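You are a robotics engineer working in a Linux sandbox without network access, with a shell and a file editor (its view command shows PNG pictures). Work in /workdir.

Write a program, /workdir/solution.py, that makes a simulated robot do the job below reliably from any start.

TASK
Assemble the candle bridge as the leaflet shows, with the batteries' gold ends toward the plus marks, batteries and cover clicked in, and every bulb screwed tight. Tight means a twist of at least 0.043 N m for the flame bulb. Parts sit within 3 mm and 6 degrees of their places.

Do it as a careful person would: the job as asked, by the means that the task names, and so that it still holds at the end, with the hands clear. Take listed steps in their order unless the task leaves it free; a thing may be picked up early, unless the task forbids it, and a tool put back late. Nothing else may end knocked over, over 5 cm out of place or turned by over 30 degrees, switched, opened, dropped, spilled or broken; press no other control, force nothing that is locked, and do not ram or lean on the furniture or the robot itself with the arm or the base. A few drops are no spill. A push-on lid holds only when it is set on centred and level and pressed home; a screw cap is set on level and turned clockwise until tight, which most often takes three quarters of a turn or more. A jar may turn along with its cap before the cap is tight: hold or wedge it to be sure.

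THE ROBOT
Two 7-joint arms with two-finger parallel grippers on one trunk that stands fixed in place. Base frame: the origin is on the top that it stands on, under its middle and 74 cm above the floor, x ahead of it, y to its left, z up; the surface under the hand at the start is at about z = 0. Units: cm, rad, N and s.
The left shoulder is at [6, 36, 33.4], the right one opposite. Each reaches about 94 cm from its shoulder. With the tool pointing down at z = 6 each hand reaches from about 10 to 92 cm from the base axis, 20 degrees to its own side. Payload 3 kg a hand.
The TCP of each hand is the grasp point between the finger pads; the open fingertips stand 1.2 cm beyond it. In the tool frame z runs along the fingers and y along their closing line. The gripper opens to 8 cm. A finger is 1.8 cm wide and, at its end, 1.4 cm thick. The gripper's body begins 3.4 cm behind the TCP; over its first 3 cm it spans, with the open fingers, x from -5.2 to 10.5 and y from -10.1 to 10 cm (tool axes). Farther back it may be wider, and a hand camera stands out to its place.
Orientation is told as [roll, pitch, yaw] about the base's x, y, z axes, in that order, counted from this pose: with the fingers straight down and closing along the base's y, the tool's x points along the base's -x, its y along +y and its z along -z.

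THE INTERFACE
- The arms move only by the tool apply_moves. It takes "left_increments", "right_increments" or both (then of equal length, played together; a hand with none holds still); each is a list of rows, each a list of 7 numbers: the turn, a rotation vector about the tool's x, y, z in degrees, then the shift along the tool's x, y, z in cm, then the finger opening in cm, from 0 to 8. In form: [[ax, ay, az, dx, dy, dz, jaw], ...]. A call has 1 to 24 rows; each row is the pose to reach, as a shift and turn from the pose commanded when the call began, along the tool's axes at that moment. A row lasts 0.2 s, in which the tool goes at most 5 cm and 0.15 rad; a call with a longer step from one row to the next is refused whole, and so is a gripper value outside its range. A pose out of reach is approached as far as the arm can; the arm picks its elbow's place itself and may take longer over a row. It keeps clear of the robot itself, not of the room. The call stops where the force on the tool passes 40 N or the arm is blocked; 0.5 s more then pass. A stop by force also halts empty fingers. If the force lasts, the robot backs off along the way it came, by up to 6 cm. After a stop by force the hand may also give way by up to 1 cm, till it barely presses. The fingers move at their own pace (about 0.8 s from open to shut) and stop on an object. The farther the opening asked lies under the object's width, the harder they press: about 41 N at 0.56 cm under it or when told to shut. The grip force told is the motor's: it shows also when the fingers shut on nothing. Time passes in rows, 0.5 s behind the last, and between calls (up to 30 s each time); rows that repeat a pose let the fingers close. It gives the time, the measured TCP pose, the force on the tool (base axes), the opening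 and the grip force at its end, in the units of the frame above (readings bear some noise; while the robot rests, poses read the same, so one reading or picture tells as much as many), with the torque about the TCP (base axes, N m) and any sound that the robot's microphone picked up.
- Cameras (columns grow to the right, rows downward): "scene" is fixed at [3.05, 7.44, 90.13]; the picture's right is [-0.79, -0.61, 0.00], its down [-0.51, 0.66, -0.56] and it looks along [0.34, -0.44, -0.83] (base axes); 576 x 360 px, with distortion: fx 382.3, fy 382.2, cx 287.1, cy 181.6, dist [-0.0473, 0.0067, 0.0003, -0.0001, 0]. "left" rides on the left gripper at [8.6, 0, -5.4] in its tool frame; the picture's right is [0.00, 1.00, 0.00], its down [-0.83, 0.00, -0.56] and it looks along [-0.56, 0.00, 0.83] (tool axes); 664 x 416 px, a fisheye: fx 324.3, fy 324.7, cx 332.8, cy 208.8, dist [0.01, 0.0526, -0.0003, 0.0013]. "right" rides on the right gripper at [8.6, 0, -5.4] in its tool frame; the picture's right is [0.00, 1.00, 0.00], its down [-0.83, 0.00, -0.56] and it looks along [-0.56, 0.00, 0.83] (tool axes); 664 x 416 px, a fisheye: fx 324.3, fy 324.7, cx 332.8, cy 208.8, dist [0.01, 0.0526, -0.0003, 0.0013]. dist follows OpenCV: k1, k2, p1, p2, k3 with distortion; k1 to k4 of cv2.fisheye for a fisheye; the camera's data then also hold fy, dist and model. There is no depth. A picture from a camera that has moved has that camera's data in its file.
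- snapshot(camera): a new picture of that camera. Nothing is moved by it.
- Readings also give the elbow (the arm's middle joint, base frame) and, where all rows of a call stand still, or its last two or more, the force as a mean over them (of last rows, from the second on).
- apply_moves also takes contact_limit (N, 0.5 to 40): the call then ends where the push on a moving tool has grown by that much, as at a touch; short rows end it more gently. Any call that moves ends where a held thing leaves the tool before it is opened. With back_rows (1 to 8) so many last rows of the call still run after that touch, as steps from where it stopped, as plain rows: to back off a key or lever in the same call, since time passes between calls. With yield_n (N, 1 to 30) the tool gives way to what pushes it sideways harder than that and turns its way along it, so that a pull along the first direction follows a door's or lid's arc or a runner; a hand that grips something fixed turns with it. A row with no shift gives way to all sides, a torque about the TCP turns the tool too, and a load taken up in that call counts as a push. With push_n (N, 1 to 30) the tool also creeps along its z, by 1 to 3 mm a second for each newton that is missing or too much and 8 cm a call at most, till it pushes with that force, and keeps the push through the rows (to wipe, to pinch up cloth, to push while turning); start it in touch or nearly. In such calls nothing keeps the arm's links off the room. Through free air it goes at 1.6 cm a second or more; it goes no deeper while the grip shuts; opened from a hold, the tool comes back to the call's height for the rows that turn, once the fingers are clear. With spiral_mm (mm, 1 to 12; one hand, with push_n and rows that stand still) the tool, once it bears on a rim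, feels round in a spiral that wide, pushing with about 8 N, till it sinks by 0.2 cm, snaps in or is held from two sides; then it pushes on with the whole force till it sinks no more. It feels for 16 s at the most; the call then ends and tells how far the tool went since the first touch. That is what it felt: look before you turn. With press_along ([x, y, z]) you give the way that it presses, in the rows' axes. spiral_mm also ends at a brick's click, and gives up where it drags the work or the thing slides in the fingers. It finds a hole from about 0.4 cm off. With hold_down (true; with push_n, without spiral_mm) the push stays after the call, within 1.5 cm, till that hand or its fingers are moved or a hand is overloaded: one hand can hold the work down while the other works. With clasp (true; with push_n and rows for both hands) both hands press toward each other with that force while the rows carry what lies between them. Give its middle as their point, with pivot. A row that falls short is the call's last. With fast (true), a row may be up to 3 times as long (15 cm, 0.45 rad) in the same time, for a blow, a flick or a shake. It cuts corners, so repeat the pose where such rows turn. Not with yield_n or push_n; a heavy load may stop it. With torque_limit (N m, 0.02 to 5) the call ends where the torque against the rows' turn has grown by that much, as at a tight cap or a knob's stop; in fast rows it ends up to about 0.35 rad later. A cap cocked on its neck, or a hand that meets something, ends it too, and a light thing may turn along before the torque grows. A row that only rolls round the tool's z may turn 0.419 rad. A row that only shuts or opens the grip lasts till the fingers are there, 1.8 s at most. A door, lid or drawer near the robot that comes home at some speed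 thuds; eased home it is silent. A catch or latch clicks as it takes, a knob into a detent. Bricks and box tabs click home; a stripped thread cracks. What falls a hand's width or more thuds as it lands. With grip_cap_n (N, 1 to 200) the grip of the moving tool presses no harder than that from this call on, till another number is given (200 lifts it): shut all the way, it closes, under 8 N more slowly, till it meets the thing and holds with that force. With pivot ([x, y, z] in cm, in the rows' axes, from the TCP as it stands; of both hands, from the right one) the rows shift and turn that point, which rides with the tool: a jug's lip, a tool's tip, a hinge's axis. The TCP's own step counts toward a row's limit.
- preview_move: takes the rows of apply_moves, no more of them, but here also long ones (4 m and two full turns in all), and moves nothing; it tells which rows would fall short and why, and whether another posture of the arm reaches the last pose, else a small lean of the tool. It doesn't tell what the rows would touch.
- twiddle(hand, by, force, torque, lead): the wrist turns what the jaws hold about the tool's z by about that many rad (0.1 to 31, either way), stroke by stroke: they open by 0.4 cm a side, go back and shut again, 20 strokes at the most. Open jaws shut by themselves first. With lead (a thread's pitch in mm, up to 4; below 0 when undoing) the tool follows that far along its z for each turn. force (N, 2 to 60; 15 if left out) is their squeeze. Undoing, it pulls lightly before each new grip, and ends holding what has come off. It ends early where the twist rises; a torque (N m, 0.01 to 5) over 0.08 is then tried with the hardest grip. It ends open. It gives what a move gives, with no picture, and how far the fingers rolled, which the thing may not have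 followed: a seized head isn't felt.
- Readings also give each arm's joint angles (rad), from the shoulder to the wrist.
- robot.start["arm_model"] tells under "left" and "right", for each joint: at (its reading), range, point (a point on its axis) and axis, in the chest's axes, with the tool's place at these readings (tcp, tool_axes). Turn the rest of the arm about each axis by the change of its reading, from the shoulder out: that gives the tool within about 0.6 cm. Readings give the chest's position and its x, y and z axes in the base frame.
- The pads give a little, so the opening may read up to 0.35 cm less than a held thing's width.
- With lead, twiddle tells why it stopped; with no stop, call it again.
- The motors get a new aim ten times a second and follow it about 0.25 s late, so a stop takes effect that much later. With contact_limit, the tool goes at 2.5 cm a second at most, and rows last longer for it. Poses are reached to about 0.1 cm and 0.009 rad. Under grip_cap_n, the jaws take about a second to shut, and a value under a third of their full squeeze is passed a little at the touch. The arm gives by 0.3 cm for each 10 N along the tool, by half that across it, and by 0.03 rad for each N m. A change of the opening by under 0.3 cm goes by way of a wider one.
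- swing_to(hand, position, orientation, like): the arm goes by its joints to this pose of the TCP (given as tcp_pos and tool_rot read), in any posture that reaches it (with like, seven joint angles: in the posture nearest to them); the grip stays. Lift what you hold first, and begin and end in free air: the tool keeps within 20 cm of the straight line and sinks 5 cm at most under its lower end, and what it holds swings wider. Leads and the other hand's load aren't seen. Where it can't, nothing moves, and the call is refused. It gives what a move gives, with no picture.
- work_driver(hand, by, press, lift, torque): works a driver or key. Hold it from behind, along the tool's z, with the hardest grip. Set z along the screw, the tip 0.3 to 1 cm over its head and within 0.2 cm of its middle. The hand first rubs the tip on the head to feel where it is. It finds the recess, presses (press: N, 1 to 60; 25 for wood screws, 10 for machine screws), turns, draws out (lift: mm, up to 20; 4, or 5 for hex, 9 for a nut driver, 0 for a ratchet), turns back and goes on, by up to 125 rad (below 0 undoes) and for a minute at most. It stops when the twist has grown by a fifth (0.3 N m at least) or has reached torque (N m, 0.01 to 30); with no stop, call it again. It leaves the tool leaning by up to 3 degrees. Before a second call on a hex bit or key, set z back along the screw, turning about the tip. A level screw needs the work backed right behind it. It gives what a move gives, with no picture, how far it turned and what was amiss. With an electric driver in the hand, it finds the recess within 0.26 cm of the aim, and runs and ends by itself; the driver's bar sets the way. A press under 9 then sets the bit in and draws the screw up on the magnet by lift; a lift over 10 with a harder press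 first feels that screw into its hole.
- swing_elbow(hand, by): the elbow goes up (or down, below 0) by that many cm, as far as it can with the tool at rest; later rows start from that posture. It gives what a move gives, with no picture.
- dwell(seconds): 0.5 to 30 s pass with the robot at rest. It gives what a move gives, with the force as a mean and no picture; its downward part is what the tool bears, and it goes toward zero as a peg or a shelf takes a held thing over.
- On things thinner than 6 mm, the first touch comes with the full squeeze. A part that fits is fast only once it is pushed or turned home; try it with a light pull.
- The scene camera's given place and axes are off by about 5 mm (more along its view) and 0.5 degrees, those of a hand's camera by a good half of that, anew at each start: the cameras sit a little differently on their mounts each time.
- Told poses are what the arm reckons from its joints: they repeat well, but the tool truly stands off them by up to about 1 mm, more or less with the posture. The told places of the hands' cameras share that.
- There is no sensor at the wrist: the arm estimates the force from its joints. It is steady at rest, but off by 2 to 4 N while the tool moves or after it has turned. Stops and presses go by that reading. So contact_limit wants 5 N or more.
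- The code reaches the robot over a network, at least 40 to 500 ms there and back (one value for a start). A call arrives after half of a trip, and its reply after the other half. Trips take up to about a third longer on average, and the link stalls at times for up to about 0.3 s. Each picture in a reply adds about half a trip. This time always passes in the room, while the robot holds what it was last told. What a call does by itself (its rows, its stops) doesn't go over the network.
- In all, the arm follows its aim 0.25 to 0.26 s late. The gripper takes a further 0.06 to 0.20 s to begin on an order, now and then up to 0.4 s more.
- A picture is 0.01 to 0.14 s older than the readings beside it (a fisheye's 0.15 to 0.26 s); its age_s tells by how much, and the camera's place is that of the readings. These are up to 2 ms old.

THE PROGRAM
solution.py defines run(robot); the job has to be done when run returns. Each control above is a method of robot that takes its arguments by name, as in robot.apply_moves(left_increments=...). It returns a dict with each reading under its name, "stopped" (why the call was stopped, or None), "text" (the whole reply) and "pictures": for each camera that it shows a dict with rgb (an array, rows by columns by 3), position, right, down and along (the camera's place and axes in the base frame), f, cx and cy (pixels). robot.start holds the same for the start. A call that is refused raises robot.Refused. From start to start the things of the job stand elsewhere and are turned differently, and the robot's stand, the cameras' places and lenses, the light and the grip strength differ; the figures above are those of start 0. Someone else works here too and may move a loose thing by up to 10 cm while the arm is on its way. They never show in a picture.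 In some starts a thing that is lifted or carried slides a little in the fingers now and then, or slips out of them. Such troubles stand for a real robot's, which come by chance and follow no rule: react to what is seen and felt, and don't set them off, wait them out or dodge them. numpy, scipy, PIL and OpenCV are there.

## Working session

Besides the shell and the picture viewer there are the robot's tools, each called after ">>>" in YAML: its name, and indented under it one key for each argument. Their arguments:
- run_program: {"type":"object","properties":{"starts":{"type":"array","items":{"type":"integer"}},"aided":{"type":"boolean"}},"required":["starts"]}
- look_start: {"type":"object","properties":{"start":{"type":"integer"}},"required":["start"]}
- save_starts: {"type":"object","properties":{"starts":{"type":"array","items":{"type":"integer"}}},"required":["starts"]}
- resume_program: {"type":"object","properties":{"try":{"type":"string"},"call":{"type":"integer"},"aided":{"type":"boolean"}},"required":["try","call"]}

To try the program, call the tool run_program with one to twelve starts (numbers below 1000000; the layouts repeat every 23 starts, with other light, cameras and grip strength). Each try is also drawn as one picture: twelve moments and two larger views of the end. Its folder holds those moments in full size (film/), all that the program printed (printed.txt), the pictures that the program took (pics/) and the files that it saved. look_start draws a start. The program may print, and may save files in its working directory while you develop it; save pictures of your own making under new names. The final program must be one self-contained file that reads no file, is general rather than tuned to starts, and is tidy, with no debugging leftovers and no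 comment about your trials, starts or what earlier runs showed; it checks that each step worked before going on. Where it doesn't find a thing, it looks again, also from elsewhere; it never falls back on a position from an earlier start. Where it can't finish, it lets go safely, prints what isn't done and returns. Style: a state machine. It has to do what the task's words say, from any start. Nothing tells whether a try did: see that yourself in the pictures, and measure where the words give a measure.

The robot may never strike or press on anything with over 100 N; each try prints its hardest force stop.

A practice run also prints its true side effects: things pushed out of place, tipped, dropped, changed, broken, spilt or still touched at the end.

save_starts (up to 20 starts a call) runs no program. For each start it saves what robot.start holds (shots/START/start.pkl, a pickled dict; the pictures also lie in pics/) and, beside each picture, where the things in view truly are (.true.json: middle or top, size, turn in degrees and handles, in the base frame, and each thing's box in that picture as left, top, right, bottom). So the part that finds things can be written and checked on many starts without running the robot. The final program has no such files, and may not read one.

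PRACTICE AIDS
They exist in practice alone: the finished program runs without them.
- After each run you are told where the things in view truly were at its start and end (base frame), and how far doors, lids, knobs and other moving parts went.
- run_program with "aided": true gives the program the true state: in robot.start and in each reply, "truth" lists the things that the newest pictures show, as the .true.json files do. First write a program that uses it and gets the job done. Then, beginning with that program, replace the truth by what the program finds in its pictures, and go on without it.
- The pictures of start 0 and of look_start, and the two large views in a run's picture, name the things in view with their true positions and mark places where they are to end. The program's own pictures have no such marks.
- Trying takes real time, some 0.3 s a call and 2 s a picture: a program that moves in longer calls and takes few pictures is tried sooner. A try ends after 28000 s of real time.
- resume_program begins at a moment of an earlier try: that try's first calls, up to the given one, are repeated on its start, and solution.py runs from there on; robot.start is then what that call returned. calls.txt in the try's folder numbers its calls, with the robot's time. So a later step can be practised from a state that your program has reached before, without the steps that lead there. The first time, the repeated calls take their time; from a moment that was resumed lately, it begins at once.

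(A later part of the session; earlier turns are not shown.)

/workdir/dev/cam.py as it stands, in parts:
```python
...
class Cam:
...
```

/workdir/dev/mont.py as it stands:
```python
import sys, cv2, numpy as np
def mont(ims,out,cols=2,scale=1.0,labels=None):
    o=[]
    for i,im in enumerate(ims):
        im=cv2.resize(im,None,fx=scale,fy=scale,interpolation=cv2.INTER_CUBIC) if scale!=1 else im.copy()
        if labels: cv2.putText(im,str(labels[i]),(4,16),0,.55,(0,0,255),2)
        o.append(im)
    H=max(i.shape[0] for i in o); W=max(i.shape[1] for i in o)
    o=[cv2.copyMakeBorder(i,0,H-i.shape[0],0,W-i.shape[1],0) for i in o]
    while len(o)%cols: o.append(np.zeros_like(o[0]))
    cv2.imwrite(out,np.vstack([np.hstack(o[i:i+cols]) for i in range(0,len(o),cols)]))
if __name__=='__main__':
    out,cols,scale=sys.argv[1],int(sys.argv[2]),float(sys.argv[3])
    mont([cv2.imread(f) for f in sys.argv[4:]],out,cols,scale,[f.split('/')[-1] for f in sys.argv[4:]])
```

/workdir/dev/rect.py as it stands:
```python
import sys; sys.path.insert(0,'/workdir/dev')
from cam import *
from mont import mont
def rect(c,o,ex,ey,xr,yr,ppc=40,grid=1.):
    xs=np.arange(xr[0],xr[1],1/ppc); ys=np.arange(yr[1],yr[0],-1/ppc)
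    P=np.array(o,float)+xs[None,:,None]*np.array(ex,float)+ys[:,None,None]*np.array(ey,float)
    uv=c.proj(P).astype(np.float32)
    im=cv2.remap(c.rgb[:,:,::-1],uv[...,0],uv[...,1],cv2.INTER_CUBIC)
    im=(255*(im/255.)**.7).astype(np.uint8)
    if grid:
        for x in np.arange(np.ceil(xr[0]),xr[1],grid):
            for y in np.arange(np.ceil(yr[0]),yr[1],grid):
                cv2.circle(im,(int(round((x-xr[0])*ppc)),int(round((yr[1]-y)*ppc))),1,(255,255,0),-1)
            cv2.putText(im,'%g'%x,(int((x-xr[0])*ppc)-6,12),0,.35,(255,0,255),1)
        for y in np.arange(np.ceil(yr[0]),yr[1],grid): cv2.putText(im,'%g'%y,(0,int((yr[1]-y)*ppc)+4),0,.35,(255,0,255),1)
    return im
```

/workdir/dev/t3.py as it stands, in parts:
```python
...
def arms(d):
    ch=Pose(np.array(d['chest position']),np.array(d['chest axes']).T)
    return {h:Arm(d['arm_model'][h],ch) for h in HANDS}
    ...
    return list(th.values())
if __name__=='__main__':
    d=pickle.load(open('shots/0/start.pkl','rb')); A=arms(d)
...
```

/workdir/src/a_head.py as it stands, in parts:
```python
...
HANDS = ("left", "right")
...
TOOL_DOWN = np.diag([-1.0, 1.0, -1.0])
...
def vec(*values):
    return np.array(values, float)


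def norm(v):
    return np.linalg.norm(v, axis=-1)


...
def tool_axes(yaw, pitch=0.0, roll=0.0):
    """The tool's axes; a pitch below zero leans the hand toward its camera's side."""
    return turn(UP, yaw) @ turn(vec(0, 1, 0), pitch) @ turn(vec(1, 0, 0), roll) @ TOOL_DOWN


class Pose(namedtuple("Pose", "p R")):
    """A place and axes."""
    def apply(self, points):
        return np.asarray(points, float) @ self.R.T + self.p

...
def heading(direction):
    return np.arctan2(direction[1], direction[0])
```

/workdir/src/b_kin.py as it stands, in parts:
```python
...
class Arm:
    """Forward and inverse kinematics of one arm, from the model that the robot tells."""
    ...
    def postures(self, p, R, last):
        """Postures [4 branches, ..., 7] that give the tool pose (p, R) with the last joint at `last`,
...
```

>>> run_program:
  starts: [21]

```text
start 21: the program ran to its end; ended at 236 s after 511 calls; force stops 0; side effects: none; picture: runs/005_start21/film.png
truly, at the start (base frame, cm): candle bridge middle [23.6, 0.7, 7.4], turned -90.0 degrees; drip ring middle [11.0, 23.5, 0.6], turned 32.0 degrees; candle sleeve middle [34.7, 6.1, 2.9], turned 141.0 degrees; drip ring middle [43.9, 9.1, 0.6], turned 122.0 degrees; candle sleeve middle [51.6, -0.3, 2.9], turned 7.0 degrees; drip ring middle [10.1, 9.2, 0.6], turned -173.0 degrees; candle sleeve middle [21.1, 29.2, 2.9], turned 14.0 degrees; drip ring middle [36.1, 33.7, 0.6], turned 25.0 degrees; candle sleeve middle [47.1, 28.4, 1.0], turned 176.0 degrees; drip ring middle [55.9, 31.6, 0.6], turned 33.0 degrees; candle sleeve middle [55.1, 40.5, 2.9], turned 167.0 degrees; flame bulb middle [34.8, -16.3, 2.6], turned 81.0 degrees; flame bulb middle [59.5, -29.5, 2.6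], turned 170.0 degrees; flame bulb middle [38.5, -8.0, 2.6], turned -144.0 degrees; flame bulb middle [38.1, 10.6, 2.6], turned -97.0 degrees; flame bulb middle [36.9, 0.7, 2.6], turned -120.0 degrees
truly, at the end (base frame, cm): candle bridge middle [23.6, 0.7, 7.4], turned -90.0 degrees; drip ring middle [11.0, 23.5, 0.6], turned 32.0 degrees; candle sleeve middle [34.7, 6.1, 2.9], turned 141.0 degrees; drip ring middle [43.9, 9.1, 0.6], turned 122.0 degrees; candle sleeve middle [51.6, -0.3, 2.9], turned 7.0 degrees; drip ring middle [10.1, 9.2, 0.6], turned -173.0 degrees; candle sleeve middle [21.1, 29.2, 2.9], turned 14.0 degrees; drip ring middle [36.1, 33.7, 0.6], turned 25.0 degrees; candle sleeve middle [47.1, 28.4, 1.0], turned 176.0 degrees; drip ring middle [55.9, 31.6, 0.6], turned 33.0 degrees; candle sleeve middle [55.1, 40.5, 2.9], turned 167.0 degrees; flame bulb middle [34.8, -16.3, 2.6], turned 81.0 degrees; flame bulb middle [59.5, -29.5, 2.6], turned 170.0 degrees; flame bulb middle [38.5, -8.0, 2.6], turned -144.0 degrees; flame bulb middle [38.1, 10.6, 2.6], turned -97.0 degrees; flame bulb middle [36.9, 0.7, 2.6], turned -120.0 degrees
2.3 []
4.5 []
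previews 366.49329662323
plan 20 6 0.1 -180.0 [-2.29 -0.22  0.94  2.83 -2.75 -0.48 -1.72] [ 2.18 -0.18  2.76  2.8  -2.76 -0.18 -1.72]
218.6 [13.2, -54.59, 13.94] [-2.217, -0.206, 0.871, 2.831, -2.779, -0.466, -1.684] []
   220.3 [13.23, -54.68, 10.52] [-2.876, -0.136, 1.529, 2.827, -2.738, -0.347, -1.731] None ['right hand out of reach, approached as far as the arm can: row 4 (row 4: joint 1 at its end (1 is at the shoulder); short by 0.5 cm and 0.0 rad)', "right joints allow a turn about the tool's z of: [1.047, -1.92]"]
   222.8 [13.21, -54.65, 10.5] [-2.878, -0.134, 1.527, 2.827, -2.738, -0.346, -1.731] None ["right joints allow a turn about the tool's z of: [1.047, -1.92]"]
   225.1 [13.24, -54.6, 17.08] [-1.925, -0.272, 0.602, 2.81, -2.855, -0.574, -1.581] None ['right hand out of reach, approached as far as the arm can: row 7 (row 7: joint 5, 6 at its end (1 is at the shoulder); short by 0.5 cm and 0.0 rad)', "right joints allow a turn about the tool's z of: [3.665, -1.92]"]
plan 17 6 0.11 45.0 [-2.07 -0.28  0.69  2.92 -2.74 -0.47  0.6 ] [ 2.16 -0.13  2.75  2.9  -2.75 -0.13  0.6 ]
229.2 [12.13, -51.88, 14.02] [-2.089, -0.288, 0.695, 2.929, -2.721, -0.471, 0.562] []
   230.7 [12.13, -51.87, 11.89] [-2.15, -0.187, 0.778, 2.923, -2.766, -0.372, 0.623] None ["right hand out of reach, approached as far as the arm can: row 3 (row 3: the arm would meet the robot's body; short by 0.9 cm and 0.0 rad)", "right joints allow a turn about the tool's z of: [0.0, -3.84]"]
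   233.2 [12.14, -51.86, 11.9] [-2.149, -0.187, 0.778, 2.923, -2.765, -0.374, 0.623] None ["right joints allow a turn about the tool's z of: [0.0, -3.84]"]
   235.3 [12.16, -51.83, 16.95] [-1.806, -0.353, 0.461, 2.904, -2.848, -0.572, 0.735] None ['right hand out of reach, approached as far as the arm can: row 6 (row 6: joint 5, 6 at its end (1 is at the shoulder); short by 0.9 cm and 0.0 rad)', "right joints allow a turn about the tool's z of: [1.222, -4.363]"]
plan 19 14 -0.16 119.99999999999999 [-0.92 -0.39 -0.22  2.79  3.02 -0.73  0.02] [-0.77 -0.15 -0.38  2.84  3.01 -0.45  0.02]
refused it found no way there; nothing moved
```

```bash
cd /workdir; cat > dev/t4.py <<'EOF'
exec(open('/workdir/dev/t3.py').read().split("if __name__")[0])
import re,collections
out,q0=pickle.load(open('runs/005_start21/prev.pkl','rb'))
C=collections.Counter()
for p,R,t in out:
    C[re.sub(r'-?[\d.]+','#',t)[:260]]+=1
for k,v in C.most_common(22): print(v,k.replace('right hand would fall short: row # (row #: ','').replace('short by # cm and # rad',''))
print([t for p,R,t in out if 'posture' in t and 'no clear' not in t][:3])
EOF
python3 dev/t4.py
```

```text
105 joint #, # at its end (# is at the shoulder); ; another posture of the arm reaches the last pose)
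103 every row is in reach
81 the arm would meet the robot's body; ; no clear posture reaches the last pose from here; it does with the tool turned by [#, #, #] rad about the base axes)
79 the arm would meet the robot's body; ; another posture of the arm reaches the last pose)
55 the arm would meet the robot's body; ; no clear posture reaches the last pose from here)
25 joint #, # at its end (# is at the shoulder); ; no clear posture reaches the last pose from here; it does with the tool turned by [#, #, #] rad about the base axes)
15 joint # at its end (# is at the shoulder); ; another posture of the arm reaches the last pose)
13 joint #, # at its end (# is at the shoulder); ; no clear posture reaches the last pose from here)
9 joint # at its end (# is at the shoulder); ; no clear posture reaches the last pose from here; it does with the tool turned by [#, #, #] rad about the base axes)
6 joint # at its end (# is at the shoulder); ; no clear posture reaches the last pose from here)
4 the arm would meet the other arm; ; no clear posture reaches the last pose from here; it does with the tool turned by [#, #, #] rad about the base axes)
3 joint #, #, # at its end (# is at the shoulder); ; another posture of the arm reaches the last pose)
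2 the arm would meet the other arm; ; no clear posture reaches the last pose from here)
['right hand would fall short: row 1 (row 1: joint 4 at its end (1 is at the shoulder); short by 24.6 cm and 0.227 rad; another posture of the arm reaches the last pose)', 'right hand would fall short: row 1 (row 1: joint 2, 4 at its end (1 is at the shoulder); short by 15.9 cm and 1.1 rad; another posture of the arm reaches the last pose)', "right hand would fall short: row 1 (row 1: the arm would meet the robot's body; short by 12.4 cm and 0.768 rad; another posture of the arm reaches the last pose)"]
```

```bash
cd /workdir; cat > dev/t5.py <<'EOF'
exec(open('/workdir/dev/t3.py').read().split("if __name__")[0])
out,q0=pickle.load(open('runs/005_start21/prev.pkl','rb'))
d=pickle.load(open('shots/21/start.pkl','rb')); a=arms(d)['right']
l=np.linspace(a.low[6],a.high[6],120)
hp=np.array([[sx*2.5,sy*10.1,z] for sx in(-1,1) for sy in(-1,-.5,0,.5,1) for z in(-3.6,-6.5,-9.5)])
cp=np.array([[10.5,0,-5.5],[9,1.5,-4.5],[9,-1.5,-4.5],[9,0,-8]]); 
rows=[]
for k,(p,R,t) in enumerate(out):
    ok='no clear' not in t; P=Pose(p,R)
    Q,M=a.postures(p,R,l)
    c=np.array([6,-36]) if k<380 else np.array([0,0])
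    H=P.apply(hp); C=P.apply(cp); F=P.apply([[0,0,-12],[0,0,-20],[0,0,-27]])
    dh=norm(H[:,:2]-c); dc=norm(C[:,:2]-c)
    rows.append((k<380,ok,dh.min(),H[dh.argmin(),2],dc.min(),C[dc.argmin(),2],norm(F[:,:2]-c).min(),M.max(),'every' in t,heading(p[:2]-c)))
r=np.array(rows,float)
im=np.full((800,1500,3),255,np.uint8)
def plot(sel,x,y,ox,oy,xr,yr,name):
    cv2.rectangle(im,(ox,oy),(ox+480,oy+380),(0,0,0),1); cv2.putText(im,name,(ox+30,oy+15),0,.5,(0,0,0),1)
    for v in np.linspace(*xr,6): cv2.putText(im,'%.3g'%v,(int(ox+(v-xr[0])/(xr[1]-xr[0])*480)-8,oy+375),0,.4,(0,0,0),1)
    for v in np.linspace(*yr,6): cv2.putText(im,'%.3g'%v,(ox,int(oy+380-(v-yr[0])/(yr[1]-yr[0])*380)+4),0,.4,(0,0,0),1)
    for q,xx,yy in zip(r[sel],x[sel],y[sel]):
        cv2.circle(im,(int(ox+np.clip((xx-xr[0])/(xr[1]-xr[0]),0,1)*480),int(oy+380-np.clip((yy-yr[0])/(yr[1]-yr[0]),0,1)*380)),3,((255,0,0) if q[8] else (0,160,0)) if q[1] else (0,0,255),-1)
b=r[:,0]>0
plot(b,r[:,2],r[:,4],10,10,(0,25),(0,25),'base: body d vs cam d')
plot(b&(r[:,4]>12),r[:,2],r[:,7],505,10,(0,25),(0,.5),'body d vs joint margin (cam>12)')
plot(b&(r[:,4]>12)&(r[:,2]>10),r[:,6],r[:,7],1000,10,(5,30),(0,.5),'flange d vs joint margin (cam>12, body>10)')
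plot(~b,r[:,2],r[:,4],10,410,(0,25),(0,25),'pole: body d vs cam d')
plot(b&(r[:,4]>12)&(r[:,7]>.06),r[:,2],r[:,3],505,410,(0,25),(0,30),'body d vs z')
plot(b&(r[:,2]>11)&(r[:,7]>.06),r[:,4],r[:,5],1000,410,(0,25),(0,30),'cam d vs z')
cv2.imwrite('v/a.png',im)
EOF
python3 dev/t5.py
```

```text
(no output)
```

View /workdir/v/a.png

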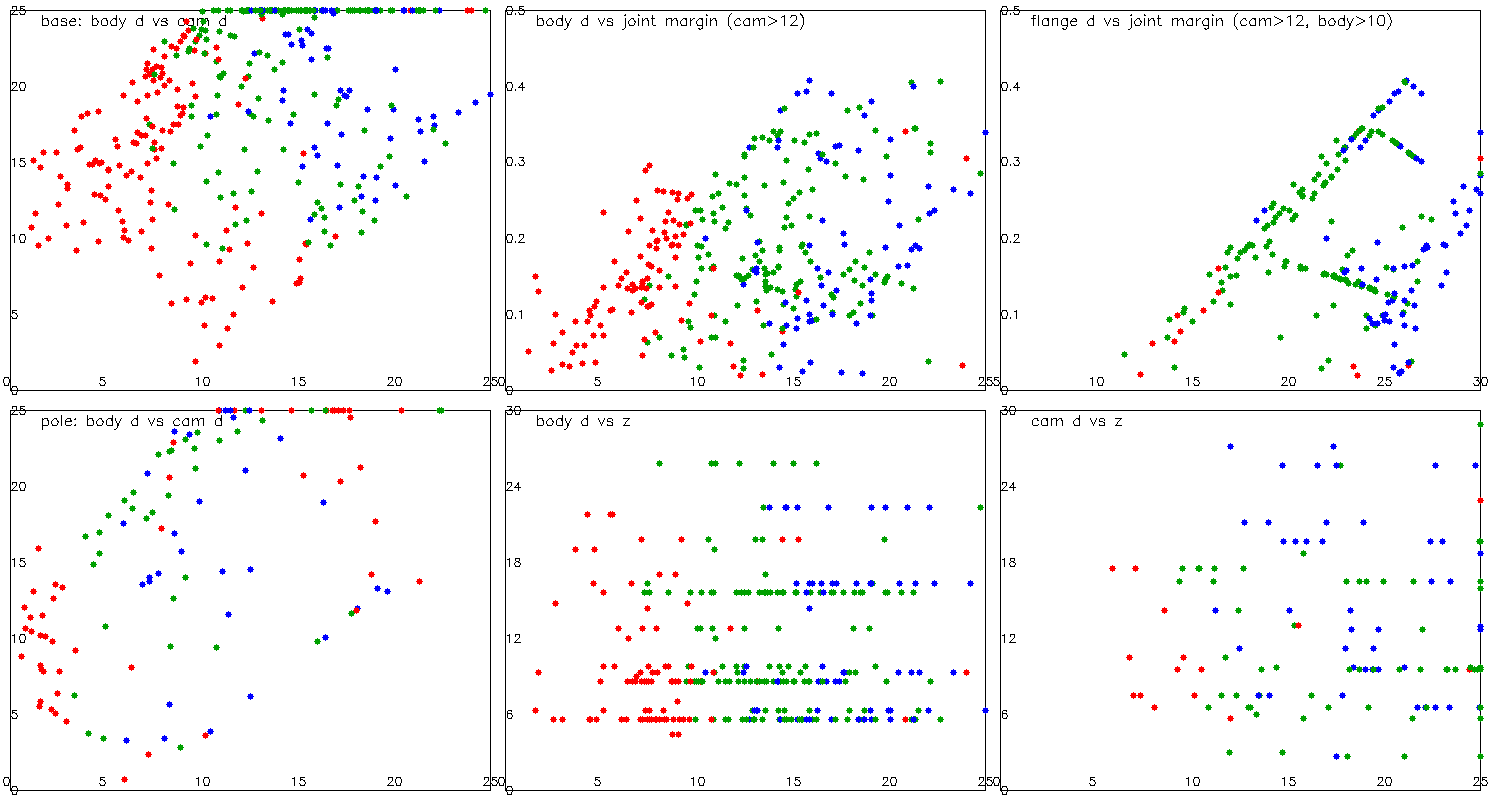

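```bash
cd /workdir
cat > dev/t6.py <<'EOF'
import sys; sys.path.insert(0,'/workdir/dev')
from rect import *
L=pickle.load(open('runs/004_start11/log.pkl','rb')); he=np.load('runs/004_start11/he.npy')
X,Y,Z=np.eye(3)
c=lambda i:Cam(L[i]['pic'],he)
print([np.round(c(i).p,1) for i in (12,14,17,19)])
ims=[rect(c(12),[35,18-9.5,30],X,Z,(-7,7),(-2,14),36), rect(c(12),[35,18,30],X,Z,(-13,8),(-2,14),36),
 rect(c(19),[35,14-9.5,38],X,Z,(-7,7),(-2,14),36),rect(c(19),[35,14-2,38],X,Z,(-13,8),(-2,14),36),
 rect(c(17),[35,10-0.9,38],X,Z,(-7,7),(-2,14),36),rect(c(14),[35,18-5.2,30],X,Z,(-10.5,10.5),(-2,14),36)]
cv2.imwrite('v/a.png',np.vstack([np.hstack(ims[i:i+2]) for i in (0,2,4)]))
EOF
python3 dev/t6.py
```

```text
[array([43.2, -8.9, 37.8]), array([43.2, -8.9, 37.8]), array([43.2, -8.9, 37.8]), array([43.2, -8.9, 37.8])]
```

View /workdir/v/a.png

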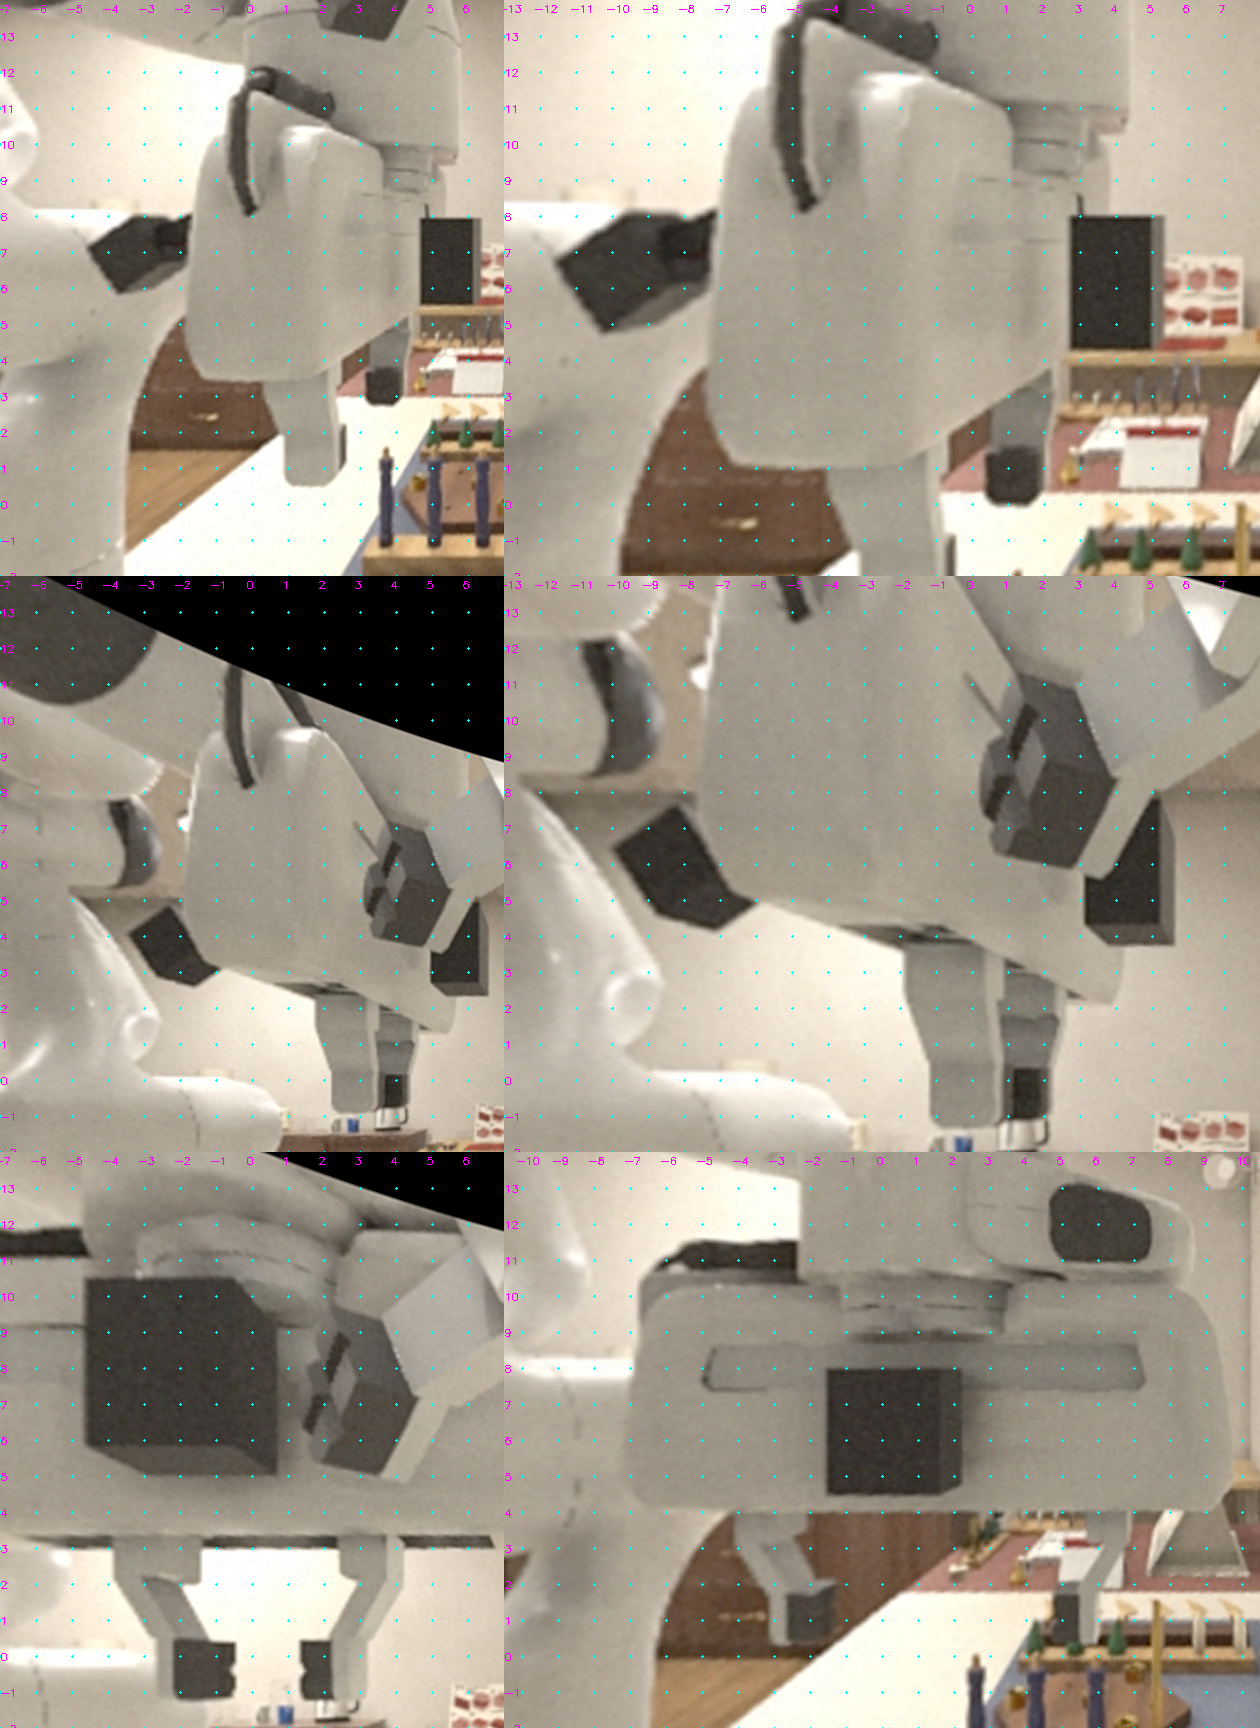

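```bash
cd /workdir
cat > dev/e4.py <<'EOF'
import pickle,time
def rpy(R): return Rotation.from_matrix(R@TOOL_DOWN).as_euler('xyz').tolist()
def run(robot):
    d=robot.start; ch=Pose(np.array(d['chest position']),np.array(d['chest axes']).T)
    A={h:Arm(d['arm_model'][h],ch) for h in HANDS}
    y0=(d['left_tcp_pos'][1]+d['right_tcp_pos'][1])/2
    log=[]; rest={'left':[0,0,0,2.1,0,1,0],'right':[0,0,0,2.1,0,1,0]}
    def swing(h,p,R):
        a=A[h]; l=np.linspace(a.low[6],a.high[6],200); Q,M=a.postures(np.array(p,float),R,l)
        c=np.where(M>.1,Q[...,2]**2+.5*Q[...,4]**2+.05*Q[...,0]**2,99); i=np.unravel_index(c.argmin(),c.shape)
        try: return robot.swing_to(hand=h,position=list(map(float,p)),orientation=rpy(R),like=Q[i].tolist())
        except robot.Refused as e: print('refused',h,p,e,c[i])
    park={'left':([32,68,42],tool_axes(.6)),'right':([32,-68,42],tool_axes(-.6))}
    views={'left':[],'right':[]}
    for x,pitch,ys in ((55,.3,(40,14,-14,-40)),(33,.58,(-38,-13,13,38))):
        for y in ys:
            h='left' if y0+y>0 else 'right'
            if y==max(ys) and y0+y>-12: h='left'
            s=A[h].shoulder; yaw=np.clip(heading(vec(x,y0+y)-s[:2]),-.7,.7)
            views[h].append(([x,y0+y,42 if x<40 else 40],tool_axes(yaw,pitch)))
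    for h,o in (('left','right'),('right','left')):
        swing(o,*park[o])
        for p,R in views[h]:
            r=swing(h,p,R)
            if r is None: continue
            s=robot.snapshot(camera=h)
            log.append(dict(cam=h,pic=dict(s['pictures'][h]),reply={k:v for k,v in r.items() if k not in('pictures','truth')},truth=s.get('truth')))
    pickle.dump(log,open('log.pkl','wb'))
EOF
cat src/a_head.py src/b_kin.py dev/e4.py > solution.py
```

```text
(no output)
```

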